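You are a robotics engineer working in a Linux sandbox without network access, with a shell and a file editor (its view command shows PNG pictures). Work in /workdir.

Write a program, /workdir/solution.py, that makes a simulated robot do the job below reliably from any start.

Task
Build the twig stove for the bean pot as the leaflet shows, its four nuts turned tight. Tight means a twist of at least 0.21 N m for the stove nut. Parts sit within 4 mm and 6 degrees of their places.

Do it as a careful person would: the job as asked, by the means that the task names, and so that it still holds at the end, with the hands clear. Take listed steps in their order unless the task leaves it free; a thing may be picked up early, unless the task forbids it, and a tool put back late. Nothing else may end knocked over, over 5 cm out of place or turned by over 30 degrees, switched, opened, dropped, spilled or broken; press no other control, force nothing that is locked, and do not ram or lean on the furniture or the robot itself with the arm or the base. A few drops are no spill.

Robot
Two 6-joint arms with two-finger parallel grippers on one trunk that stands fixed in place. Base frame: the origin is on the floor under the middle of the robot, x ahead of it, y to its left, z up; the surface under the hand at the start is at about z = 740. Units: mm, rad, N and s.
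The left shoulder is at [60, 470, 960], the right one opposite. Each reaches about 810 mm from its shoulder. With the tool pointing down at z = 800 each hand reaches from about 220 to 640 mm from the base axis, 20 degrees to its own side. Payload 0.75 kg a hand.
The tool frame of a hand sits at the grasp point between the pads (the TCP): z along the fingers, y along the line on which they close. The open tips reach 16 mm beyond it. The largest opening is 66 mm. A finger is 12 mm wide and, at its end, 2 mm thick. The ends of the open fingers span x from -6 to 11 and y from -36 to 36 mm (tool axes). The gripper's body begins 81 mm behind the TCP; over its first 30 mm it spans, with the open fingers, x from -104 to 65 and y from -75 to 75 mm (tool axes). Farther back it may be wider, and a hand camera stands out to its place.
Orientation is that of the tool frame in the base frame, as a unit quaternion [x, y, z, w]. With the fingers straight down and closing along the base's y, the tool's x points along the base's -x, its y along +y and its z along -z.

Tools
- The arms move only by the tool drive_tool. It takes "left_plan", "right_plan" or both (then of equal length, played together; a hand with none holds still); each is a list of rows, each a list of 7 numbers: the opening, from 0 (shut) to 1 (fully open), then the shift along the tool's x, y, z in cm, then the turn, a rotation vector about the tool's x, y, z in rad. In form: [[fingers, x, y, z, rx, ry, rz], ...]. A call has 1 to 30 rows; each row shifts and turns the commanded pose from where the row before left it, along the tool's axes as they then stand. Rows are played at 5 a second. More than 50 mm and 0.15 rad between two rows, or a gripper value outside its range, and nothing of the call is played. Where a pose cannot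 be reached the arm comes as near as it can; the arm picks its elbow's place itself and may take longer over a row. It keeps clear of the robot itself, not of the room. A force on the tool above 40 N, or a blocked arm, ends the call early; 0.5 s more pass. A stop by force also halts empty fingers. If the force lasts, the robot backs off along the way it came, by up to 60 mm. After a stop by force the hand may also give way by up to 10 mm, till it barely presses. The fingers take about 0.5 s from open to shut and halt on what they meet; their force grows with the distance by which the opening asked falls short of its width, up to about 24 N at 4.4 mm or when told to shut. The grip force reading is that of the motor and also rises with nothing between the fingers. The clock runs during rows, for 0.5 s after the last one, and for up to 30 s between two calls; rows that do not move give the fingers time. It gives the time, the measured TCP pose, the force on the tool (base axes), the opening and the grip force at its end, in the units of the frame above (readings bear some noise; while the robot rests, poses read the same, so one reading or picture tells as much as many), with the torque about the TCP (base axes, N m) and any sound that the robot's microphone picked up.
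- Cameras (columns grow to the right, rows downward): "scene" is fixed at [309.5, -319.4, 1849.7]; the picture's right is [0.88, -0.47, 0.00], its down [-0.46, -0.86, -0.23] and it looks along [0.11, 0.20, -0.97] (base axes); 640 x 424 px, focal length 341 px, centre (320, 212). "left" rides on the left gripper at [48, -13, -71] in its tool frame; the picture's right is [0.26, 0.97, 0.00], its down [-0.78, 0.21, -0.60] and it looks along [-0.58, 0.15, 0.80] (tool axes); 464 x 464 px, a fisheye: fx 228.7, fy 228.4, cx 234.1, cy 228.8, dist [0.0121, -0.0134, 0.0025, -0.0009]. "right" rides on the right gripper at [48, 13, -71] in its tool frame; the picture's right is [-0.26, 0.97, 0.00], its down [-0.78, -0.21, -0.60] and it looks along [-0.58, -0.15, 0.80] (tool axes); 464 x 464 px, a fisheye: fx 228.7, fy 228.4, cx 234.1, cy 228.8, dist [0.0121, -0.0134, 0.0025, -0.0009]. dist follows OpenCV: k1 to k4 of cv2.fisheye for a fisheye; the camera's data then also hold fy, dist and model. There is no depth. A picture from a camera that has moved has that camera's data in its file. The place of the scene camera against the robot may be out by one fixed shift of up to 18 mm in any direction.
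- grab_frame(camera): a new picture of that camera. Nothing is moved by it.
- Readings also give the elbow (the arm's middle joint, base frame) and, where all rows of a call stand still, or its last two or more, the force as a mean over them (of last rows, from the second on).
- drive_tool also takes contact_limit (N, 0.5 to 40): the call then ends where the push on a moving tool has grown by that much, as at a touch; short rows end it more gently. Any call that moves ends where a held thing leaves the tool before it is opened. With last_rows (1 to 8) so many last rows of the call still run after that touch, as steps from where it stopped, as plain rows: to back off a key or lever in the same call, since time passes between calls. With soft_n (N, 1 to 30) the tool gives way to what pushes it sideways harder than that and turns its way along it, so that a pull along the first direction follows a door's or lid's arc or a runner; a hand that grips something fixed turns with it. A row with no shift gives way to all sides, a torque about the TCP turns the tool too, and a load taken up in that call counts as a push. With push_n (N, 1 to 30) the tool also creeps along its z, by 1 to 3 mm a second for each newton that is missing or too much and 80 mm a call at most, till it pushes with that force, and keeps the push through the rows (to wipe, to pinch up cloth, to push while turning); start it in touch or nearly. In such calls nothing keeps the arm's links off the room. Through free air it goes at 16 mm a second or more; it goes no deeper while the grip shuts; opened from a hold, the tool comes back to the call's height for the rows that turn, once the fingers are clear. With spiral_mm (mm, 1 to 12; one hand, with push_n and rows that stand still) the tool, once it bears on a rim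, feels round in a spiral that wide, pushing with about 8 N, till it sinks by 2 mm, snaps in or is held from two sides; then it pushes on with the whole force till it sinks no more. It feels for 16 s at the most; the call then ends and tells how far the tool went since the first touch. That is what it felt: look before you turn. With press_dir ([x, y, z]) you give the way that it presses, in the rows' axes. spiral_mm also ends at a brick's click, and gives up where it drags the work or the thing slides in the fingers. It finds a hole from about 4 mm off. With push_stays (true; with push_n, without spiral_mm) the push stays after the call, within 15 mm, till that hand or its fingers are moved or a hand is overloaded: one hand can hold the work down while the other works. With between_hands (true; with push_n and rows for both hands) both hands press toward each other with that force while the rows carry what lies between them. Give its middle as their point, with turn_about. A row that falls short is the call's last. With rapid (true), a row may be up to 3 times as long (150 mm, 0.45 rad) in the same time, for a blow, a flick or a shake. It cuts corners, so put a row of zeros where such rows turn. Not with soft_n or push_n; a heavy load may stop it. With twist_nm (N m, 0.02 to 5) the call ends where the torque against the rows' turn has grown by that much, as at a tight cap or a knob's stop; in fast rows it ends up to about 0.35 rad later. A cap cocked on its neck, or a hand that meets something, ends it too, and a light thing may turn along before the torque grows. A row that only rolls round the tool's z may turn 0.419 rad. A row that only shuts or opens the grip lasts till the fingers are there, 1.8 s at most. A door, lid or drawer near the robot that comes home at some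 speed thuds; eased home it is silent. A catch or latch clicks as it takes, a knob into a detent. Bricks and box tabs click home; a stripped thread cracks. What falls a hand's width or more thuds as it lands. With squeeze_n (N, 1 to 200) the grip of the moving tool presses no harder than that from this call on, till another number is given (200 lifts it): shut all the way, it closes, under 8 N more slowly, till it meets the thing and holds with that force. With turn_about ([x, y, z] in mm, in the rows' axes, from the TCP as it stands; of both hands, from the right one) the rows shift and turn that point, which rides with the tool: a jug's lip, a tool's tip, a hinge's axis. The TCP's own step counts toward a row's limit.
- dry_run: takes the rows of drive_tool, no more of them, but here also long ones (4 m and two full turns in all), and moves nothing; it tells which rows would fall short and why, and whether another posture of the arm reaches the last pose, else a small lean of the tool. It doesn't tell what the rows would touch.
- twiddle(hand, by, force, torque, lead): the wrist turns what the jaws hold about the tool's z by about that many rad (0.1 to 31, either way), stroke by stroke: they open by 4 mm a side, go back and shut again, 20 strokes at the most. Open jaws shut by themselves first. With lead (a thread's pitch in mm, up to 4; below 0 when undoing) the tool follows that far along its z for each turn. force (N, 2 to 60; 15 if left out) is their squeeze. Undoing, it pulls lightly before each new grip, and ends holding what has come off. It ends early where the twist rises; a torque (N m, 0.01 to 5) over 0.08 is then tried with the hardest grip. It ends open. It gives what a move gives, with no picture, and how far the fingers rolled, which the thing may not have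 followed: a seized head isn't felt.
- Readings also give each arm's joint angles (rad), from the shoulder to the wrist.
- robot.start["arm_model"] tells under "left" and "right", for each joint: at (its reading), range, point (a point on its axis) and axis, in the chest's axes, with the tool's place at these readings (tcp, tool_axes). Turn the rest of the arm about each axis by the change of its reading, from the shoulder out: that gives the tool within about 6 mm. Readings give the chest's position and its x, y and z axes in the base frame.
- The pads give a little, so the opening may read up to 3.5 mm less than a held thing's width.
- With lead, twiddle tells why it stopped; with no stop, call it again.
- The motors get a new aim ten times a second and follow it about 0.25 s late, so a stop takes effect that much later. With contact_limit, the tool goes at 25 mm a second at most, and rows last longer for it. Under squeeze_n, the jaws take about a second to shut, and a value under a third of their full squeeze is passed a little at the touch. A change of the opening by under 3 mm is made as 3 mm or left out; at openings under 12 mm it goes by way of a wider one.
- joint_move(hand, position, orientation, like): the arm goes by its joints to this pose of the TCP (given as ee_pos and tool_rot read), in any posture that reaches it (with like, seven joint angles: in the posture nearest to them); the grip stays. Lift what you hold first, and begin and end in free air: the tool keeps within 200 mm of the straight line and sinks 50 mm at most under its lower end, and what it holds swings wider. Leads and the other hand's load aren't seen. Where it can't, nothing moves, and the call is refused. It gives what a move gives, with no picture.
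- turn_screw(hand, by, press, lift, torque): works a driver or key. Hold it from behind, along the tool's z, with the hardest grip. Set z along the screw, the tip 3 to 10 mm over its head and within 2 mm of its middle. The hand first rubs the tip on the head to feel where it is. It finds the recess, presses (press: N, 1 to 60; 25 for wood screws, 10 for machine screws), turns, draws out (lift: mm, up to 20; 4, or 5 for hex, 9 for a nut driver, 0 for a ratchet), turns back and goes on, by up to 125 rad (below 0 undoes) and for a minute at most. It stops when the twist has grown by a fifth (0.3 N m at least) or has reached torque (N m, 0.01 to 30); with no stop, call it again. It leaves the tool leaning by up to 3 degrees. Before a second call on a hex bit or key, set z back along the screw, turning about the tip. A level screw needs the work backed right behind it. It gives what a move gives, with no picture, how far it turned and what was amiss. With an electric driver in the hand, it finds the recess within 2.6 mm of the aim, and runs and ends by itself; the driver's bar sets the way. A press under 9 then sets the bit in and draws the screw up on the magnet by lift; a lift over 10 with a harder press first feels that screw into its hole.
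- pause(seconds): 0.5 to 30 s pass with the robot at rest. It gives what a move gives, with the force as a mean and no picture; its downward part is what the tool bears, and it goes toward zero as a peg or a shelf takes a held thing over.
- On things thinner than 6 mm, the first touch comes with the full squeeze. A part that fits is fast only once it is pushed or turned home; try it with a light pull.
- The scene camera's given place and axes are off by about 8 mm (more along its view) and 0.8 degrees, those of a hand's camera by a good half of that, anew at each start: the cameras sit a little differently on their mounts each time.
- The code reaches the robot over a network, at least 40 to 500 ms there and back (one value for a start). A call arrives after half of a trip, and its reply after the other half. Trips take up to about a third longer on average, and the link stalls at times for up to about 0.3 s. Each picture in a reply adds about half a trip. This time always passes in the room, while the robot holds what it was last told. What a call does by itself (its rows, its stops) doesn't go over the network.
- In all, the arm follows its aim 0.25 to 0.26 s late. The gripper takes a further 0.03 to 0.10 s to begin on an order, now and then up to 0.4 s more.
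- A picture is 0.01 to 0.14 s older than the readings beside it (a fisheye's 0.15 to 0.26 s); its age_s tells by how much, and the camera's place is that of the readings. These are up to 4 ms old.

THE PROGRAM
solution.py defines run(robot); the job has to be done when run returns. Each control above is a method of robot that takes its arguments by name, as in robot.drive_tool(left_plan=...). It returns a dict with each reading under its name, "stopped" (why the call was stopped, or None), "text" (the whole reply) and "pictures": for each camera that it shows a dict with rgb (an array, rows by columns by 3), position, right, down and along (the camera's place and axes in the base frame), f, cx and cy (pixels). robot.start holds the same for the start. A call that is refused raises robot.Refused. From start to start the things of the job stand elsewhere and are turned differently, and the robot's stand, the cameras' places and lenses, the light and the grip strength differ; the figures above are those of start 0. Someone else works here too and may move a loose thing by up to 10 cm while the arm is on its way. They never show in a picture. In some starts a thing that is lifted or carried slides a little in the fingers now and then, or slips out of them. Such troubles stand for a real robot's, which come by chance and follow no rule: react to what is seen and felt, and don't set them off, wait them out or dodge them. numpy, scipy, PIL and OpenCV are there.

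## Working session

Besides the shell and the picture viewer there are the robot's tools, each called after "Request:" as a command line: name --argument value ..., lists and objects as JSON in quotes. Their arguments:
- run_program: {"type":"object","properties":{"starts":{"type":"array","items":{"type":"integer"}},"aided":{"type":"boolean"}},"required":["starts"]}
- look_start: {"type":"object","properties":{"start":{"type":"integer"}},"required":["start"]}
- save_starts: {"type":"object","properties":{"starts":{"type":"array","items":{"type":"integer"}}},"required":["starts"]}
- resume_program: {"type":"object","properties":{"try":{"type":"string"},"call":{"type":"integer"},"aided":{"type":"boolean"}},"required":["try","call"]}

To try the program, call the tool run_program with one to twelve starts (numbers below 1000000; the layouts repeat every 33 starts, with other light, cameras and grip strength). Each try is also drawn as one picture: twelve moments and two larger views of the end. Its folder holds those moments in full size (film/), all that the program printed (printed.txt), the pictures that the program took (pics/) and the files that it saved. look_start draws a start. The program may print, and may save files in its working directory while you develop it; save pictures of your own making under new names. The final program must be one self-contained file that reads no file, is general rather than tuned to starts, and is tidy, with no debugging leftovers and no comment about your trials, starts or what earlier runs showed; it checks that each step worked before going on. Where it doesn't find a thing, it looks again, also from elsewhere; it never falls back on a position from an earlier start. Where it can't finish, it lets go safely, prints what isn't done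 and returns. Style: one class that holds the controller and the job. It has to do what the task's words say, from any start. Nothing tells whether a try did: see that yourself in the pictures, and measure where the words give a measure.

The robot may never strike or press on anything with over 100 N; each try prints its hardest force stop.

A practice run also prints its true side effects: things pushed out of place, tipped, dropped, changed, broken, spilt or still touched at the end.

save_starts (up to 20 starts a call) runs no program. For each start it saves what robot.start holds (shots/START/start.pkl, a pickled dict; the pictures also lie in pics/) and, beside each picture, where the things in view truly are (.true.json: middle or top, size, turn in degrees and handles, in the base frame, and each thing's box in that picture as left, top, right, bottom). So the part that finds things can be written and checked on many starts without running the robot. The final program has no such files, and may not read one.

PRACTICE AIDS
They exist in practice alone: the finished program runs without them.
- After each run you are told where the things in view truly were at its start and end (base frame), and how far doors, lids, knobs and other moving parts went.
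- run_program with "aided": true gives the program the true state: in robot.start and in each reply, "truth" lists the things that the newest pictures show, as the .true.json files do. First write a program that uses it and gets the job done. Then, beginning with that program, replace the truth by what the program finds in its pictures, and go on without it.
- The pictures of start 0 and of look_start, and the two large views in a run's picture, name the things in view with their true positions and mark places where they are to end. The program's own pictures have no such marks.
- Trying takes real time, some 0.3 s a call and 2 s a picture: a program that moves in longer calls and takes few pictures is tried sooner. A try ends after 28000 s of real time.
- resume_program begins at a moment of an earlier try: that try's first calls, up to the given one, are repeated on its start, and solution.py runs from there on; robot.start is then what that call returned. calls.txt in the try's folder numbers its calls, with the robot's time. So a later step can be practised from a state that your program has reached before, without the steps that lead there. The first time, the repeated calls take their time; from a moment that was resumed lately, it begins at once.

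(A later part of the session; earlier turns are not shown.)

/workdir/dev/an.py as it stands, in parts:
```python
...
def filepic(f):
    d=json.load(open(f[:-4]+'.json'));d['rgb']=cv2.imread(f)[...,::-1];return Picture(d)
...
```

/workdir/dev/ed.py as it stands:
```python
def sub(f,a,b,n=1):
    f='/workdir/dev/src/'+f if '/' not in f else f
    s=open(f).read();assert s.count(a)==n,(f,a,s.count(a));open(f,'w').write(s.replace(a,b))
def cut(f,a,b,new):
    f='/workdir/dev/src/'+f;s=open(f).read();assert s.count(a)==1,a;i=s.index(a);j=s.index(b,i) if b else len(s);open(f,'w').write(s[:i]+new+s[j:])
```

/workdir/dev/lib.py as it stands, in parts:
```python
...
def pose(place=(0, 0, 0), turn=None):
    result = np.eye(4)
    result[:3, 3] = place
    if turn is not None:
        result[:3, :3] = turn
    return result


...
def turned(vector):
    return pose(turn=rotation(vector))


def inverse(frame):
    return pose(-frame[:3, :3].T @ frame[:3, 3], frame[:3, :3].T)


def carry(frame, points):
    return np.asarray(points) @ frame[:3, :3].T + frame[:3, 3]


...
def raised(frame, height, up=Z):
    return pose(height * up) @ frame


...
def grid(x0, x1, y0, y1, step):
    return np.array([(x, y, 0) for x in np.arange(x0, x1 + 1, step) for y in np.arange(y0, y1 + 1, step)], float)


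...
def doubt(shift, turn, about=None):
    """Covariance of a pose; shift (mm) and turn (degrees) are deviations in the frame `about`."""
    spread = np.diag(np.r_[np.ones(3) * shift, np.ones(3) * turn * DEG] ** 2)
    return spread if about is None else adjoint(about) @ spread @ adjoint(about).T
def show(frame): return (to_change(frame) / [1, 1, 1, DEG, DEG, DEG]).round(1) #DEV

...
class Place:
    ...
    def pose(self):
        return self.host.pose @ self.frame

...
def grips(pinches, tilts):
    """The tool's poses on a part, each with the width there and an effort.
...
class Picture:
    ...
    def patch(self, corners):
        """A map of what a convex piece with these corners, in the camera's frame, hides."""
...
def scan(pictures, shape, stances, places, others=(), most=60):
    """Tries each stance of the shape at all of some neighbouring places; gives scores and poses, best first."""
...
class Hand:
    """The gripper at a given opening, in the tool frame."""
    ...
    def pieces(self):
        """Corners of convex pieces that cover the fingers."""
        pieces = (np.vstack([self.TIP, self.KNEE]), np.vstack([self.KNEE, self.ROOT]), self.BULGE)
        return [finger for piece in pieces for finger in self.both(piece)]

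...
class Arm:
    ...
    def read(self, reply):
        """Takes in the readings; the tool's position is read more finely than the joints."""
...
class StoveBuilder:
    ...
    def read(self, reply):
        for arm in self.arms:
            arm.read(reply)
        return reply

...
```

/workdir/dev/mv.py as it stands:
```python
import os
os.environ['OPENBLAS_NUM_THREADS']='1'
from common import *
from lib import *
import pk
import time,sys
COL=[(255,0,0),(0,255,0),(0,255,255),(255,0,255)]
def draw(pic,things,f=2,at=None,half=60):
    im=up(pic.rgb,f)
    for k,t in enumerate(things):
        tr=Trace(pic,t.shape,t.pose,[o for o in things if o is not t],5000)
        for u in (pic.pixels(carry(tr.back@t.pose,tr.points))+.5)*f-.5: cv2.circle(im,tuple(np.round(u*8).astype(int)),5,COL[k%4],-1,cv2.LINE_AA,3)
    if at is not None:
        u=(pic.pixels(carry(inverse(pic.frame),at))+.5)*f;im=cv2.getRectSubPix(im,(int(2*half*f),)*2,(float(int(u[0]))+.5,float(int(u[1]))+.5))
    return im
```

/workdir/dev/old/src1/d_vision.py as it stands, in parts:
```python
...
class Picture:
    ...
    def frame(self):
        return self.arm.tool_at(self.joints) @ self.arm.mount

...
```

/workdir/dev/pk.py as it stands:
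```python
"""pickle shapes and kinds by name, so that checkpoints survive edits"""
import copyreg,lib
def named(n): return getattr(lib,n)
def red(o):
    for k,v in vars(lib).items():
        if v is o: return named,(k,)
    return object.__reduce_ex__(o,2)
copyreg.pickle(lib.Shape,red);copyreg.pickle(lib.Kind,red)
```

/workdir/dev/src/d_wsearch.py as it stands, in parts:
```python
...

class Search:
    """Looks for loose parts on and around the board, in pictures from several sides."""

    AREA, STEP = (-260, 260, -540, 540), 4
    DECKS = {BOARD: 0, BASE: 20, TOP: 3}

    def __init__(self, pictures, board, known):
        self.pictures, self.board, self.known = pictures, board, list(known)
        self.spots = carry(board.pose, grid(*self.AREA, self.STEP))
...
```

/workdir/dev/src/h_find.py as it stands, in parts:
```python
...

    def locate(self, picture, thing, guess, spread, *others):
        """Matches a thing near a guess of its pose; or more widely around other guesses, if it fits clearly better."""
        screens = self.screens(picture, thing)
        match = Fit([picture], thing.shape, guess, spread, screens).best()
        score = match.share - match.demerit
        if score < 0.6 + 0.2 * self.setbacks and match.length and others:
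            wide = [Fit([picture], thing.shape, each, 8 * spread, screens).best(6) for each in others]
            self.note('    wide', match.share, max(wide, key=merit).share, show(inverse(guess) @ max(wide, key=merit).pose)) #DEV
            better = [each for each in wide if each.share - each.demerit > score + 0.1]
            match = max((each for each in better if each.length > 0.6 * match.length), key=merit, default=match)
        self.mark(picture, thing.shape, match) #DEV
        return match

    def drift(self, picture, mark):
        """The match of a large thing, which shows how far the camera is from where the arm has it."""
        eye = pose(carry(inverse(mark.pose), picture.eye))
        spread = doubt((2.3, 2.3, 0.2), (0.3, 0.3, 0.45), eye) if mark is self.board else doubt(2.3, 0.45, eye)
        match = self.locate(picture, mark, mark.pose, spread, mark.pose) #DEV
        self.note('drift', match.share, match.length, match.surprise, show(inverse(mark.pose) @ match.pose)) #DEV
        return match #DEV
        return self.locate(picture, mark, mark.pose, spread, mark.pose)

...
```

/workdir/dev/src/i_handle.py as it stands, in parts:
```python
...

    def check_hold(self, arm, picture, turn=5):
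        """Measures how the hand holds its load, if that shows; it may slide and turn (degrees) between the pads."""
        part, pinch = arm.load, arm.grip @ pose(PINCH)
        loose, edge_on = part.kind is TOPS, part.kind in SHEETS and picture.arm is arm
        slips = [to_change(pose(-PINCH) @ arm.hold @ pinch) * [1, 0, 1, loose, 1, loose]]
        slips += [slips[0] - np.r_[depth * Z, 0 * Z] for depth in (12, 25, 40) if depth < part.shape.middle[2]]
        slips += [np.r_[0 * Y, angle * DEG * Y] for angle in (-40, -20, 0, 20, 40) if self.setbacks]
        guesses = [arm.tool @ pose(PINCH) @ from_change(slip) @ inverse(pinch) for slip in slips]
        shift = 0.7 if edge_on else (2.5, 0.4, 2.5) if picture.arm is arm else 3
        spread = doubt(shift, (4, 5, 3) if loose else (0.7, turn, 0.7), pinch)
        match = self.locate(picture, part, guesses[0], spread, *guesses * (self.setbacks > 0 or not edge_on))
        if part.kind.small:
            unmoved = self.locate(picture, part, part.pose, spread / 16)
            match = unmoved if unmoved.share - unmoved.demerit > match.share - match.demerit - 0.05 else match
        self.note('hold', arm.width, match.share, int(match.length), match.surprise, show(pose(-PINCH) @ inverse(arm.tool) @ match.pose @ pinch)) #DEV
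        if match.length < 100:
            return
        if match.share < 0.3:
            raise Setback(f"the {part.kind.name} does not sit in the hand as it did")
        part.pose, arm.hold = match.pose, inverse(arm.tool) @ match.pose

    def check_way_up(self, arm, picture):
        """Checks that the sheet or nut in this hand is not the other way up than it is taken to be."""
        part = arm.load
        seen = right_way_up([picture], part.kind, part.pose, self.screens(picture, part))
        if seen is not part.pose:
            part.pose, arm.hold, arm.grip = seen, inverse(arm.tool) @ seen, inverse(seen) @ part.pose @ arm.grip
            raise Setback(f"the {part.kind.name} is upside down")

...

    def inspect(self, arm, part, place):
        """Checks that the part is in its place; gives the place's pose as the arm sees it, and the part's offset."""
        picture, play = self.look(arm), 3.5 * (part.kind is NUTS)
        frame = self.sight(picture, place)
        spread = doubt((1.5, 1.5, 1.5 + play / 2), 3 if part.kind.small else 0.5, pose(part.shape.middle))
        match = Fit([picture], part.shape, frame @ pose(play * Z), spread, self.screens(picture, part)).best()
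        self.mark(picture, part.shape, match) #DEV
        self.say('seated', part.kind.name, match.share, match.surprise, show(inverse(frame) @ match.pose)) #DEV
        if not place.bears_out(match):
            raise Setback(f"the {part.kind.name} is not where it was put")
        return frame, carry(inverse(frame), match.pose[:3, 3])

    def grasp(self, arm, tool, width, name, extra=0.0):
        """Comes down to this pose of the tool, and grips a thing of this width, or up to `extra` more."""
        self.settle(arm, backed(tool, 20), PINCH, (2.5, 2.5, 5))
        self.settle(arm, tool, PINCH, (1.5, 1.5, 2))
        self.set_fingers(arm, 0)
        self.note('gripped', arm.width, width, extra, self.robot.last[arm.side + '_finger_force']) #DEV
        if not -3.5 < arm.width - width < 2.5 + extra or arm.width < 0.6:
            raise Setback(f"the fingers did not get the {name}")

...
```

Request:
resume_program --try "068_start200" --call 677 --aided false

```text
start 200: the program ran to its end; ended at 1240 s after 2 calls; force stops 1, the hardest at 98 N; side effects: stove top is still touched; picture: runs/069_start200/film.png
truly, at the start (base frame, mm): stove base middle [519.0, -8.0, 821.0], turned -90.0 degrees; ash pan middle [577.0, 157.0, 763.0], turned -90.0 degrees; fire grate middle [452.0, 157.0, 766.0], turned -90.0 degrees; fire brick middle [562.0, -138.0, 795.0], turned 0.0 degrees; fire brick middle [562.0, -186.0, 795.0], turned 0.0 degrees; fire brick middle [562.0, -234.0, 795.0], turned 0.0 degrees; stove wall middle [557.0, -401.0, 801.0], turned 0.0 degrees; stove wall middle [557.0, -361.0, 801.0], turned 0.0 degrees; stove wall middle [557.0, -321.0, 801.0], turned 0.0 degrees; stove front middle [557.0, -281.0,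 801.0], turned 0.0 degrees; stove top middle [542.0, 320.0, 771.0], turned -90.0 degrees; pot rest middle [360.0, -48.0, 774.0], turned 103.0 degrees; pot rest middle [314.0, -29.0, 762.0], turned 118.0 degrees; pot rest middle [596.0, -466.0, 749.0], turned 0.0 degrees; pot rest middle [364.0, -344.0, 774.0], turned 6.0 degrees; twig bar middle [326.0, -386.0, 764.0], turned -170.0 degrees
truly, at the end (base frame, mm): stove base middle [438.0, 10.0, 821.0], turned -88.0 degrees; ash pan middle [461.0, 10.0, 783.0], turned -89.0 degrees; fire grate middle [460.0, 11.0, 801.0], turned 92.0 degrees; fire brick middle [520.0, 11.0, 815.0], turned 91.0 degrees; fire brick middle [463.0, -49.0, 815.0], turned 2.0 degrees; fire brick middle [459.0, 69.0, 815.0], turned -178.0 degrees; stove wall middle [464.0, -65.0, 821.0], turned -178.0 degrees; stove wall middle [459.0, 86.0, 821.0], turned 2.0 degrees; stove wall middle [537.0, 13.0, 821.0], turned 92.0 degrees; stove front middle [387.0, 8.0, 821.0], turned 92.0 degrees; stove top middle [533.0, 280.0, 772.0], turned -71.0 degrees; pot rest middle [397.0, -242.0, 777.0], turned 90.0 degrees; pot rest middle [398.0, -192.0, 777.0], turned -62.0 degrees; pot rest middle [596.0, -466.0, 749.0], turned 0.0 degrees; pot rest middle [364.0, -342.0, 774.0], turned 6.0 degrees; twig bar middle [328.0, -400.0, 758.0], turned 177.0 degrees
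time: 1239.3
left_ee_pos: [493.0, 284.3, 783.6]
left_tool_rot: [0.705, -0.675, 0.139, 0.164]
left_ft_force: [-3.8, 1.5, -2.4]
left_torque: [0.15, -0.16, 0.07]
left_width: 3.0
left_finger_force: 33.4
left_joint angles: [0.229, 0.639, 0.0, 1.663, 0.583, 0.853, 1.449]
left_elbow: [281.1, 419.0, 1165.1]
right_ee_pos: [356.9, -455.9, 961.4]
right_tool_rot: [-0.008, 1.0, -0.018, 0.008]
right_ft_force: [1.0, 0.8, 0.8]
right_torque: [0.01, 0.02, 0.04]
right_width: 66.0
right_finger_force: 0.1
right_joint angles: [0.073, -0.152, 0.0, 2.079, -0.04, 1.203, 0.07]
right_elbow: [73.0, -469.0, 1266.0]
left joints allow a turn about the tool's z of: [4.363, -1.571]
chest position: [-0.0, -0.1, 960.0]
chest axes: [[1.0, 0.0, 0.0], [0.0, 1.0, 0.0], [0.0, 0.0, 1.0]]
stops so far: 2, the hardest at 98 N
stopped in row 3 (left hand): the force on the tool passed its limit at 98 N (the readings are from after the stop); the commanded pose is now the measured one
```

Request:
resume_program --try "068_start200" --call 675 --aided false

```text
start 200: the program ran to its end; ended at 1238 s after 2 calls; force stops 0; side effects: stove top is still touched; picture: runs/070_start200/film.png
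truly, at the start (base frame, mm): stove base middle [519.0, -8.0, 821.0], turned -90.0 degrees; ash pan middle [577.0, 157.0, 763.0], turned -90.0 degrees; fire grate middle [452.0, 157.0, 766.0], turned -90.0 degrees; fire brick middle [562.0, -138.0, 795.0], turned 0.0 degrees; fire brick middle [562.0, -186.0, 795.0], turned 0.0 degrees; fire brick middle [562.0, -234.0, 795.0], turned 0.0 degrees; stove wall middle [557.0, -401.0, 801.0], turned 0.0 degrees; stove wall middle [557.0, -361.0, 801.0], turned 0.0 degrees; stove wall middle [557.0, -321.0, 801.0], turned 0.0 degrees; stove front middle [557.0, -281.0, 801.0], turned 0.0 degrees; stove top middle [542.0, 320.0, 771.0], turned -90.0 degrees; pot rest middle [360.0, -48.0, 774.0], turned 103.0 degrees; pot rest middle [314.0, -29.0, 762.0], turned 118.0 degrees; pot rest middle [596.0, -466.0, 749.0], turned 0.0 degrees; pot rest middle [364.0, -344.0, 774.0], turned 6.0 degrees; twig bar middle [326.0, -386.0, 764.0], turned -170.0 degrees
truly, at the end (base frame, mm): stove base middle [436.0, 9.0, 821.0], turned -88.0 degrees; ash pan middle [459.0, 10.0, 783.0], turned -88.0 degrees; fire grate middle [459.0, 10.0, 801.0], turned 92.0 degrees; fire brick middle [518.0, 11.0, 815.0], turned 92.0 degrees; fire brick middle [462.0, -49.0, 815.0], turned 2.0 degrees; fire brick middle [458.0, 69.0, 815.0], turned -178.0 degrees; stove wall middle [462.0, -65.0, 821.0], turned -178.0 degrees; stove wall middle [457.0, 85.0, 821.0], turned 2.0 degrees; stove wall middle [534.0, 13.0, 821.0], turned 92.0 degrees; stove front middle [384.0, 7.0, 821.0], turned 92.0 degrees; stove top middle [539.0, 283.0, 771.0], turned -87.0 degrees; pot rest middle [396.0, -242.0, 777.0], turned 90.0 degrees; pot rest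 middle [397.0, -192.0, 777.0], turned -62.0 degrees; pot rest middle [596.0, -466.0, 749.0], turned 0.0 degrees; pot rest middle [364.0, -344.0, 774.0], turned 6.0 degrees; twig bar middle [328.0, -401.0, 758.0], turned 178.0 degrees
time: 1237.0
left_ee_pos: [497.1, 286.9, 781.4]
left_tool_rot: [0.708, -0.674, 0.138, 0.16]
left_ft_force: [-1.0, 0.7, 3.7]
left_torque: [0.02, 0.16, -0.14]
left_width: 21.1
left_finger_force: 0.6
left_joint angles: [0.223, 0.649, 0.0, 1.651, 0.574, 0.85, 1.456]
left_elbow: [283.1, 419.0, 1163.1]
right_ee_pos: [356.9, -456.0, 961.4]
right_tool_rot: [-0.008, 1.0, -0.018, 0.008]
right_ft_force: [1.2, 0.8, 0.9]
right_torque: [0.01, 0.03, 0.03]
right_width: 66.0
right_finger_force: 0.1
right_joint angles: [0.073, -0.152, 0.0, 2.079, -0.04, 1.203, 0.07]
right_elbow: [73.0, -469.0, 1266.0]
left joints allow a turn about the tool's z of: [4.363, -1.571]
chest position: [-0.0, -0.1, 960.0]
chest axes: [[1.0, 0.0, 0.0], [0.0, 1.0, 0.0], [0.0, 0.0, 1.0]]
stops so far: 1
```

Request:
resume_program --try "068_start200" --call 676 --aided false

```text
start 200: the program ran to its end; ended at 1239 s after 2 calls; force stops 0; side effects: stove top is still touched; picture: runs/071_start200/film.png
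truly, at the start (base frame, mm): stove base middle [519.0, -8.0, 821.0], turned -90.0 degrees; ash pan middle [577.0, 157.0, 763.0], turned -90.0 degrees; fire grate middle [452.0, 157.0, 766.0], turned -90.0 degrees; fire brick middle [562.0, -138.0, 795.0], turned 0.0 degrees; fire brick middle [562.0, -186.0, 795.0], turned 0.0 degrees; fire brick middle [562.0, -234.0, 795.0], turned 0.0 degrees; stove wall middle [557.0, -401.0, 801.0], turned 0.0 degrees; stove wall middle [557.0, -361.0, 801.0], turned 0.0 degrees; stove wall middle [557.0, -321.0, 801.0], turned 0.0 degrees; stove front middle [557.0, -281.0, 801.0], turned 0.0 degrees; stove top middle [542.0, 320.0, 771.0], turned -90.0 degrees; pot rest middle [360.0, -48.0, 774.0], turned 103.0 degrees; pot rest middle [314.0, -29.0, 762.0], turned 118.0 degrees; pot rest middle [596.0, -466.0, 749.0], turned 0.0 degrees; pot rest middle [364.0, -344.0, 774.0], turned 6.0 degrees; twig bar middle [326.0, -386.0, 764.0], turned -170.0 degrees
truly, at the end (base frame, mm): stove base middle [436.0, 9.0, 821.0], turned -88.0 degrees; ash pan middle [459.0, 10.0, 783.0], turned -88.0 degrees; fire grate middle [459.0, 10.0, 801.0], turned 92.0 degrees; fire brick middle [518.0, 11.0, 815.0], turned 92.0 degrees; fire brick middle [462.0, -49.0, 815.0], turned 2.0 degrees; fire brick middle [458.0, 69.0, 815.0], turned -178.0 degrees; stove wall middle [462.0, -65.0, 821.0], turned -178.0 degrees; stove wall middle [457.0, 85.0, 821.0], turned 2.0 degrees; stove wall middle [534.0, 13.0, 821.0], turned 92.0 degrees; stove front middle [385.0, 7.0, 821.0], turned 92.0 degrees; stove top middle [538.0, 283.0, 771.0], turned -86.0 degrees; pot rest middle [396.0, -242.0, 777.0], turned 90.0 degrees; pot rest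 middle [397.0, -192.0, 777.0], turned -62.0 degrees; pot rest middle [596.0, -466.0, 749.0], turned 0.0 degrees; pot rest middle [364.0, -344.0, 774.0], turned 6.0 degrees; twig bar middle [328.0, -401.0, 758.0], turned 178.0 degrees
time: 1238.1
left_ee_pos: [497.8, 286.6, 781.5]
left_tool_rot: [0.706, -0.676, 0.141, 0.159]
left_ft_force: [0.5, 1.4, 8.0]
left_mean force: [0.45, 1.03, 6.92]
left_torque: [0.13, 0.12, -0.17]
left_width: 3.6
left_finger_force: 33.4
left_joint angles: [0.223, 0.649, 0.0, 1.653, 0.578, 0.845, 1.445]
left_elbow: [283.1, 419.1, 1162.9]
right_ee_pos: [356.8, -456.1, 961.6]
right_tool_rot: [-0.008, 1.0, -0.018, 0.008]
right_ft_force: [0.9, -0.1, 1.0]
right_mean force: [0.86, 0.01, -0.06]
right_torque: [0.01, 0.06, -0.02]
right_width: 66.0
right_finger_force: 0.1
right_joint angles: [0.073, -0.152, 0.0, 2.079, -0.04, 1.203, 0.07]
right_elbow: [73.2, -469.0, 1266.0]
left joints allow a turn about the tool's z of: [4.363, -1.571]
chest position: [-0.2, -0.1, 960.0]
chest axes: [[1.0, 0.0, 0.0002], [0.0, 1.0, 0.0], [-0.0002, 0.0, 1.0]]
stops so far: 1
```

```bash
cd /workdir; cat > solution.py <<'EOF'
import numpy as np
from PIL import Image
from scipy.spatial.transform import Rotation
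def run(robot):
    r = robot.start
    R = Rotation.from_quat(r["left_tool_rot"]).as_matrix()
    up = R.T @ np.array([0, 0, 1.0])
    for i in range(14):
        r = robot.drive_tool(left_plan=[[0, *(0.15 * up).tolist(), 0, 0, 0]] * 2)
        print(i, r["left_ee_pos"], r["left_ft_force"], r["left_torque"], r["left_width"], r["stopped"])
        if i in (0, 2, 4, 6, 9, 13):
            robot.grab_frame(camera="left")
EOF
```

```text
(no output)
```

Request:
resume_program --try "068_start200" --call 676 --aided false

```text
start 200: the program ran to its end; ended at 1256 s after 20 calls; force stops 0; side effects: stove top is still touched; picture: runs/072_start200/film.png
truly, at the start (base frame, mm): stove base middle [519.0, -8.0, 821.0], turned -90.0 degrees; ash pan middle [577.0, 157.0, 763.0], turned -90.0 degrees; fire grate middle [452.0, 157.0, 766.0], turned -90.0 degrees; fire brick middle [562.0, -138.0, 795.0], turned 0.0 degrees; fire brick middle [562.0, -186.0, 795.0], turned 0.0 degrees; fire brick middle [562.0, -234.0, 795.0], turned 0.0 degrees; stove wall middle [557.0, -401.0, 801.0], turned 0.0 degrees; stove wall middle [557.0, -361.0, 801.0], turned 0.0 degrees; stove wall middle [557.0, -321.0, 801.0], turned 0.0 degrees; stove front middle [557.0, -281.0, 801.0], turned 0.0 degrees; stove top middle [542.0, 320.0, 771.0], turned -90.0 degrees; pot rest middle [360.0, -48.0, 774.0], turned 103.0 degrees; pot rest middle [314.0, -29.0, 762.0], turned 118.0 degrees; pot rest middle [596.0, -466.0, 749.0], turned 0.0 degrees; pot rest middle [364.0, -344.0, 774.0], turned 6.0 degrees; twig bar middle [326.0, -386.0, 764.0], turned -170.0 degrees
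truly, at the end (base frame, mm): stove base middle [436.0, 9.0, 821.0], turned -88.0 degrees; ash pan middle [459.0, 10.0, 783.0], turned -88.0 degrees; fire grate middle [459.0, 10.0, 801.0], turned 92.0 degrees; fire brick middle [518.0, 11.0, 815.0], turned 92.0 degrees; fire brick middle [462.0, -49.0, 815.0], turned 2.0 degrees; fire brick middle [458.0, 69.0, 815.0], turned -178.0 degrees; stove wall middle [462.0, -65.0, 821.0], turned -178.0 degrees; stove wall middle [457.0, 85.0, 821.0], turned 2.0 degrees; stove wall middle [534.0, 13.0, 821.0], turned 92.0 degrees; stove front middle [384.0, 6.0, 821.0], turned 92.0 degrees; stove top middle [526.0, 287.0, 787.0], turned -86.0 degrees; pot rest middle [396.0, -242.0, 777.0], turned 90.0 degrees; pot rest middle [397.0, -192.0, 777.0], turned -62.0 degrees; pot rest middle [596.0, -466.0, 749.0], turned 0.0 degrees; pot rest middle [364.0, -344.0, 774.0], turned 6.0 degrees; twig bar middle [328.0, -401.0, 758.0], turned 178.0 degrees
0 [497.7, 286.6, 781.5] [3.8, -0.5, 4.3] [0.07, -0.06, -0.09] 3.6 None
1 [497.6, 286.6, 781.6] [6.0, -0.9, -1.7] [-0.07, -0.15, -0.03] 3.6 None
2 [496.5, 287.3, 781.4] [10.2, -3.4, -3.2] [0.06, -0.21, 0.07] 3.6 None
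3 [495.0, 287.9, 781.7] [7.4, -1.8, -6.0] [0.05, -0.26, 0.13] 3.6 None
4 [493.3, 288.3, 781.5] [8.8, -2.3, -8.2] [-0.05, -0.34, 0.16] 3.6 None
5 [492.1, 289.1, 782.4] [9.9, -2.4, -10.4] [0.11, -0.25, 0.11] 3.6 None
6 [491.1, 289.0, 784.4] [8.9, -2.2, -10.1] [0.19, -0.18, 0.09] 3.6 None
7 [489.9, 288.9, 786.2] [8.3, -1.8, -11.6] [0.09, -0.06, 0.01] 3.6 None
8 [489.6, 289.1, 788.0] [10.1, -3.0, -12.2] [0.08, 0.04, 0.1] 3.6 None
9 [488.2, 289.3, 790.1] [8.7, -1.9, -13.0] [0.02, 0.07, 0.11] 3.6 None
10 [487.6, 289.6, 791.9] [8.8, -2.3, -13.6] [-0.02, 0.09, 0.1] 3.6 None
11 [487.0, 289.3, 794.2] [7.3, -1.5, -12.7] [0.05, 0.13, 0.15] 3.6 None
12 [486.8, 289.5, 797.9] [6.4, -2.4, -13.5] [-0.03, 0.12, 0.11] 3.6 None
13 [486.6, 289.6, 800.2] [6.9, -2.3, -12.2] [0.0, 0.13, 0.16] 3.6 None
```

```bash
cd /workdir; cp dev/old/solution_068.py solution.py; cd dev; cat an.py | head -60; cat dv.py | head -80; grep -n -i "top" ../runs/066_start149/log.txt | head -30
```

```text
"""offline analysis of Dev runs"""
from mv import *
def rdir(run): return glob.glob(f'/workdir/runs/{run:03d}_*' if isinstance(run,int) else f'/workdir/runs/{run[0]:03d}_start{run[1]}')[0]
def lookn(run): return [int(f[-8:-4]) for f in sorted(glob.glob(rdir(run)+'/looks/*.pkl'))]
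def look(run,n,arms=None):
    d=pickle.load(open(rdir(run)+'/looks/%04d.pkl'%n,'rb'));p=Picture(d['data']);a=Arm(d['side']);a.errors=d['errors'];a.mount=d['mount'];a.joints=d['joints'];a.width=d['width']
    if arms: b=arms[d['side']=='right'];a.errors=b.errors;a.mount=b.mount
    p.arm=a;p.joints=d['joints'];p.frame=a.tool@a.mount;p.n=n;p.truth=d['truth']
    for piece in Hand(d['width']).pieces(): p.clear&=~p.patch(carry(inverse(a.mount),piece))
    return p
def stream(path):
    f=open(path,'rb');o=[]
    try:
        while 1: o.append(pickle.load(f))
    except Exception: return o
def ck(run,n=None):
    fs=sorted(glob.glob(rdir(run)+'/ck_*.pkl'),key=lambda f:int(f.split('_')[-1][:-4]))
    return pickle.load(open(fs[-1] if n is None else fs[0] if n==0 else rdir(run)+'/ck_%d.pkl'%n,'rb'))
def lab(im,t):
    im=np.ascontiguousarray(im).copy();cv2.putText(im,str(t),(4,18),0,.6,(255,255,0),2);return im
def surveys():
    o={}
    for d in sorted(glob.glob('/workdir/runs/*/ck_*.pkl')):
        r,s=d.split('/')[-2].split('_start')
        if 19<=int(r)<=23: o[int(s)]=(int(r),int(s))
    return [o[k] for k in sorted(o)]
def filepic(f):
    d=json.load(open(f[:-4]+'.json'));d['rgb']=cv2.imread(f)[...,::-1];return Picture(d)
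def survey(r,pics=True):
    c=ck(r);b=StoveBuilder.__new__(StoveBuilder);b.step=None;b.setbacks=0;b.__dict__.update(c);b.note=b.say=lambda *a:None
    for t,s in zip(b.fixtures,(TABLE_TOP,STAND,BOARD,BASE,LEAFLET,WALL_AND_SILL)): t.shape=s
    aside=min(b.board.pose[1,3],-18)
    if len(b.fixtures)<6: b.fixtures.append(Thing(WALL_AND_SILL,pose(Y*aside)))
    for a in b.arms: a.__dict__.update({**Arm(a.side).__dict__,**{k:v for k,v in a.__dict__.items() if k!='home'}})
    b.right.elbow_room=20-aside
    return b,[look(r,n,b.arms) for n in lookn(r)] if pics else None
def truths(r):
    seen={}
    for n,k,kw,rep in stream(rdir(r)+'/replies.pkl'):
        for t in rep.get('truth') or []:
            if not any(u['name']==t['name'] and norm(np.subtract(u['centre'],t['centre']))<6 for u in seen.values()): seen[len(seen)]=t
    return list(seen.values())
def state(run,n=None):
    b=StoveBuilder.__new__(StoveBuilder);b.__dict__.update(ck(run,n));b.note=b.say=lambda *a:None;b.mark=lambda *a:None
    return b
"""development wrapper: logging, checkpoints"""
import os
os.environ['OPENBLAS_NUM_THREADS']='1'
import pickle,time,sys,traceback
import numpy as np
np.set_printoptions(precision=2,suppress=True,linewidth=200)
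from lib import *
import pk
class Tap:
    def __init__(s,robot): s._r=robot;s.start=robot.start;s.Refused=robot.Refused;s.n=0;s.last=robot.start;s.truth=robot.start.get('truth');s.f=open('replies.pkl','wb');s.data=None
    def __getattr__(s,k):
        def call(**kw):
            s.n+=1;r=getattr(s._r,k)(**kw)
            if 'left_ee_pos' in r: s.last=r
            if r.get('truth'): s.truth=r['truth']
            if k=='grab_frame': s.data=list(r['pictures'].values())[0]
            pickle.dump((s.n,k,kw,{a:b for a,b in r.items() if a!='pictures'}),s.f);s.f.flush()
            return r
        return call
def extra(r):
    return ' / '.join(l for l in r['text'].split('\n') if not l.startswith(('time:','chest','left_','right_')) and 'joints allow' not in l)
class Dev(StoveBuilder):
    def __init__(s,robot):
        s._log=open('log.txt','w');s._np=0;os.makedirs('looks',exist_ok=True);s._mv=open('moves.pkl','wb');s._mk=open('marks.pkl','wb')
        super().__init__(Tap(robot))
    def note(s,*a):
        print('[%d %.0f]'%(s.robot.n,s.robot.last['time']),*[round(float(x),2) if isinstance(x,(float,np.floating)) else x for x in a],file=s._log,flush=True)
        if a[0]=='SETBACK':
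            s._sb=getattr(s,'_sb',0)+1
            if s._sb>s.MOST: raise SystemExit('too many setbacks')
    MOST=7
    def say(s,*a): s.note('*',*a)
    def keep(s,p):
        p.n=s.robot.n
        pickle.dump(dict(data=s.robot.data,side=p.arm.side,joints=p.joints,width=p.arm.width,errors=p.arm.errors,mount=p.arm.mount,truth=s.robot.truth),open('looks/%04d.pkl'%s.robot.n,'wb'))
    def mark(s,p,shape,m):
        pickle.dump((p.n,shape,inverse(p.frame)@m.pose,m.share),s._mk);s._mk.flush()
    def read(s,r):
        super().read(r)
        pickle.dump((s.robot.n,[(a.command,a.joints,a.lead,a.width,a.force) for a in s.arms]),s._mv);s._mv.flush()
        if s.robot.n and extra(r): s.note('TEXT',extra(r))
        return r
    def checkpoint(s,name):
        pickle.dump({k:v for k,v in s.__dict__.items() if k[0]!='_' and k!='robot'},open('ck_%d.pkl'%s.robot.n,'wb'));s.note('CHECKPOINT',name)
    def restore(s,path):
        s.__dict__.update(pickle.load(open('/workdir/runs/'+path,'rb')));s.robot.n=int(path.split('_')[-1][:-4]);s.read(s.robot.start)
        for a in s.arms:
            if not hasattr(a,'target'): a.target=a.joints;a.trim=np.zeros(3);a.lead=np.zeros(6)

    def go_on(s,upto=None):
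        todo=[k for k in STEPS[:upto] for _ in range(len(k.seats)-sum(p.fitted for p in s.parts if p.kind is k))]
        print([k.name for k in s.assemble(todo)]);s.persist(s.finish,4)
217:[249 416] TEXT stopped in row 5 (right hand): the held thing left the tool; the commanded pose is now the measured one
218:[249 416] SETBACK stopped in row 5 (right hand): the held thing left the tool; the commanded pose is now the measured one 
553:[557 879] * move stove top 0.68 left 1 
554:[561 889] again stove top 0.72 1927.24 0.59 [ 0.9 -0.5  0.9 -0.5  0.3  0.1]
593:[590 919] * inserted stove top 0 1.06 1.86
596:[593 923] * seated stove top 0.75 1.29 [-0.8 -0.6  0.8 -0.1 -0.1  0.4]
597:[593 923] CHECKPOINT fitted stove top
644:[637 1045] TEXT stopped in row 20 (left hand): the torque grew by the amount asked; the commanded pose is now the measured one
720:[719 1266] TEXT stopped in row 11 (left hand): the torque grew by the amount asked; the commanded pose is now the measured one
793:[795 1455] TEXT stopped in row 19 (right hand): the torque grew by the amount asked; the commanded pose is now the measured one
806:[817 1502] TEXT stopped in row 7 (left hand): the held thing left the tool; the commanded pose is now the measured one
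807:[817 1502] SETBACK stopped in row 7 (left hand): the held thing left the tool; the commanded pose is now the measured one 
937:[926 1743] TEXT stopped in row 11 (right hand): the torque grew by the amount asked; the commanded pose is now the measured one
```

```bash
cd /workdir/dev; sed -n 553,597p ../runs/066_start149/log.txt | grep -v "TEXT" | cut -c1-150 | grep -i "hold\|drift\|seated\|again"; cat > /tmp/e.py <<'EOF'
from an import *
def fp(n,width):
    p=filepic(f'/workdir/runs/068_start200/pics/{n}_left.png');a=Arm('left')
    s=filepic('/workdir/runs/068_start200/pics/000_left.png');s.frame=pose()
    a.mount=inverse(Fit([s],Hand(66),inverse(a.mount),doubt(4.5,0.3,a.mount)).best(8).pose)
    for piece in Hand(width).pieces(): p.clear&=~p.patch(carry(inverse(a.mount),piece))
    return p,p.frame@inverse(a.mount)
for n,w,dz in ((712,3.3,0),(738,3.3,0),(742,3.3,0),(750,3.3,0),(756,3.3,0),(759,14,38)):
    p,tool=fp(n,w)
    tool=raised(tool,-dz)
    best=max((Fit([p],TOP,tool@inverse(g),doubt(4,4)).best() for g in TOPS.grips[np.abs(TOPS.grips[:,2,2]+0.914)<0.01]),key=lambda m:m.share)
    o=[]
    for ang in (0,-8,8,-15,15,-30,30,45):
        m=Fit([p],TOP,best.pose@turned(Z*ang*DEG),doubt(1.5,(.5,.5,.5))).best();o.append('%d:%.2f/%d'%(ang,m.share,m.length))
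    print(n,'%.2f'%best.share,show(best.pose).round(),' '.join(o))
EOF
python - < /tmp/e.py
```

```text
[561 889] again stove top 0.72 1927.24 0.59 [ 0.9 -0.5  0.9 -0.5  0.3  0.1]
[568 898] hold 3.6 0.77 1974 1.18 [ 0.4  0.  -0.3 -2.7  0.1 -2.2]
[571 904] hold 3.6 0.75 1968 0.04 [ 0.5  0.  -0.5 -3.  -0.1 -2.4]
[571 904] drift 0.0 0.0 0.0 [ 0.  0.  0. -0. -0. -0.]
[571 904] drift 0.66 183.33 0.17 [ 0.7 -0.1  0.1 -0.1 -0.1  0. ]
[575 908] hold 3.6 0.76 1972 0.01 [ 0.5  0.  -0.5 -3.1  0.  -2.5]
[575 908] drift 0.0 0.0 0.0 [ 0.  0.  0. -0. -0. -0.]
[575 908] drift 0.7 210.73 0.58 [ 0.7 -0.1  0.  -0.1 -0.1 -0. ]
[583 914] hold 3.6 0.73 1894 0.01 [ 0.5  0.  -0.3 -3.1  0.  -2.6]
[583 914] drift 0.0 0.0 0.0 [ 0.  0.  0. -0. -0. -0.]
[583 914] drift 0.78 200.89 0.77 [ 1.  -0.9 -0.2 -0.1  0.1 -0.1]
[590 919] hold 3.6 0.72 1875 0.04 [ 0.4 -0.  -0.2 -3.4 -0.7 -2.7]
[590 919] drift 0.0 0.0 0.0 [ 0.  0.  0. -0. -0. -0.]
[590 919] drift 0.75 242.24 0.61 [ 0.8 -0.9 -0.1 -0.1  0.  -0. ]
[593 923] drift 0.76 246.87 0.45 [ 0.7 -0.8  0.2 -0.2 -0.1 -0.2]
[593 923] drift 0.8 605.39 0.42 [ 0.8 -0.2 -0.1  0.   0.  -0.1]
[593 923] * seated stove top 0.75 1.29 [-0.8 -0.6  0.8 -0.1 -0.1  0.4]
712 0.79 [532. 322. 779.   5.   5.  91.] 0:0.79/2019 -8:0.44/2001 8:0.44/2011 -15:0.43/2007 15:0.46/1881 -30:0.42/1992 30:0.47/1789 45:0.44/1884
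738 0.87 [451.  14. 907.   1.   3.  18.] 0:0.86/2153 -8:0.49/2159 8:0.49/2106 -15:0.49/2092 15:0.50/2005 -30:0.47/2060 30:0.45/2037 45:0.45/1986
742 0.87 [458.  14. 904.   1.   2.  17.] 0:0.87/2149 -8:0.49/2165 8:0.49/2091 -15:0.50/2112 15:0.50/2003 -30:0.47/2052 30:0.45/2036 45:0.46/1980
750 0.82 [457.  16. 883.   1.   2.  15.] 0:0.83/2148 -8:0.47/2153 8:0.48/2034 -15:0.51/2094 15:0.46/2005 -30:0.42/2044 30:0.42/2031 45:0.44/1966
756 0.81 [455.  14. 876.   1.   2.  16.] 0:0.81/2150 -8:0.48/2154 8:0.47/2035 -15:0.50/2096 15:0.47/1976 -30:0.43/2029 30:0.42/2030 45:0.43/1975
759 0.83 [454.  15. 876.   1.   2.  16.] 0:0.83/1730 -8:0.46/1712 8:0.45/1710 -15:0.50/1708 15:0.44/1684 -30:0.44/1820 30:0.38/1764 45:0.41/1833
```

```bash
cd /workdir/dev; cat > /tmp/e.py <<'EOF'
from ed import sub, cut
sub('d_wsearch.py', "class Search:", '''def right_way_round(pictures, kind, match, others):
    """The match of a part. The top's collar fits at any turn, so its match yields to a clearly better, turned one."""
    if kind is not TOPS or not match.length:
        return match
    stances = [match.pose @ turned(Z * angle * DEG) for angle in range(-45, 45, 3)]
    _, guess = scan(pictures, TOP, stances, grid(-1, 1, -1, 1, 1), others, 300)[0]
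    rival = Fit(pictures, TOP, guess, doubt(1.5, (1, 1, 2)), others).best(2)
    return rival if rival.share > match.share + 0.15 and rival.length > 0.6 * match.length else match


class Search:''')
s=open('src/h_find.py').read();print(s[s.index('    def locate'):s.index('    def drift')])
s=open('src/i_handle.py').read();print(s[s.index('    def check_hold'):s.index('    def check_way_up')]);print(s[s.index('    def inspect'):s.index('    def grasp')])
EOF
python - < /tmp/e.py; grep -n "\.grip\b" src/*.py; grep -n "def right_way_up\|def scan\|def resting" src/*.py
```

```text
    def locate(self, picture, thing, guess, spread, *others):
        """Matches a thing near a guess of its pose; or more widely around other guesses, if it fits clearly better."""
        screens = self.screens(picture, thing)
        match = Fit([picture], thing.shape, guess, spread, screens).best()
        score = match.share - match.demerit
        if score < 0.6 + 0.2 * self.setbacks and match.length and others:
            wide = [Fit([picture], thing.shape, each, 8 * spread, screens).best(6) for each in others]
            self.note('    wide', match.share, max(wide, key=merit).share, show(inverse(guess) @ max(wide, key=merit).pose)) #DEV
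            better = [each for each in wide if each.share - each.demerit > score + 0.1]
            match = max((each for each in better if each.length > 0.6 * match.length), key=merit, default=match)
        self.mark(picture, thing.shape, match) #DEV
        return match


    def check_hold(self, arm, picture, turn=5):
        """Measures how the hand holds its load, if that shows; it may slide and turn (degrees) between the pads."""
        part, pinch = arm.load, arm.grip @ pose(PINCH)
        loose, edge_on = part.kind is TOPS, part.kind in SHEETS and picture.arm is arm
        slips = [to_change(pose(-PINCH) @ arm.hold @ pinch) * [1, 0, 1, loose, 1, loose]]
        slips += [slips[0] - np.r_[depth * Z, 0 * Z] for depth in (12, 25, 40) if depth < part.shape.middle[2]]
        slips += [np.r_[0 * Y, angle * DEG * Y] for angle in (-40, -20, 0, 20, 40) if self.setbacks]
        guesses = [arm.tool @ pose(PINCH) @ from_change(slip) @ inverse(pinch) for slip in slips]
        shift = 0.7 if edge_on else (2.5, 0.4, 2.5) if picture.arm is arm else 3
        spread = doubt(shift, (4, 5, 3) if loose else (0.7, turn, 0.7), pinch)
        match = self.locate(picture, part, guesses[0], spread, *guesses * (self.setbacks > 0 or not edge_on))
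        if part.kind.small:
            unmoved = self.locate(picture, part, part.pose, spread / 16)
            match = unmoved if unmoved.share - unmoved.demerit > match.share - match.demerit - 0.05 else match
        self.note('hold', arm.width, match.share, int(match.length), match.surprise, show(pose(-PINCH) @ inverse(arm.tool) @ match.pose @ pinch)) #DEV
        if match.length < 100:
            return
        if match.share < 0.3:
            raise Setback(f"the {part.kind.name} does not sit in the hand as it did")
        part.pose, arm.hold = match.pose, inverse(arm.tool) @ match.pose


    def inspect(self, arm, part, place):
        """Checks that the part is in its place; gives the place's pose as the arm sees it, and the part's offset."""
        picture, play = self.look(arm), 3.5 * (part.kind is NUTS)
        frame = self.sight(picture, place)
        spread = doubt((1.5, 1.5, 1.5 + play / 2), 3 if part.kind.small else 0.5, pose(part.shape.middle))
        match = Fit([picture], part.shape, frame @ pose(play * Z), spread, self.screens(picture, part)).best()
        self.mark(picture, part.shape, match) #DEV
        self.say('seated', part.kind.name, match.share, match.surprise, show(inverse(frame) @ match.pose)) #DEV
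        if not place.bears_out(match):
            raise Setback(f"the {part.kind.name} is not where it was put")
        return frame, carry(inverse(frame), match.pose[:3, 3])


src/e_arm.py:92:        self.load = self.grip = self.hold = None
src/i_handle.py:25:        part, pinch = arm.load, arm.grip @ pose(PINCH)
src/i_handle.py:49:            part.pose, arm.hold, arm.grip = seen, inverse(arm.tool) @ seen, inverse(seen) @ part.pose @ arm.grip
src/i_handle.py:102:        arm.load, arm.grip, arm.hold = part, grip, inverse(arm.tool) @ part.pose
src/d_vision.py:323:def scan(pictures, shape, stances, places, others=(), most=60):
src/d_wsearch.py:6:def resting(pictures, kind, match, others):
src/d_wsearch.py:14:def right_way_up(pictures, kind, frame, others):
```

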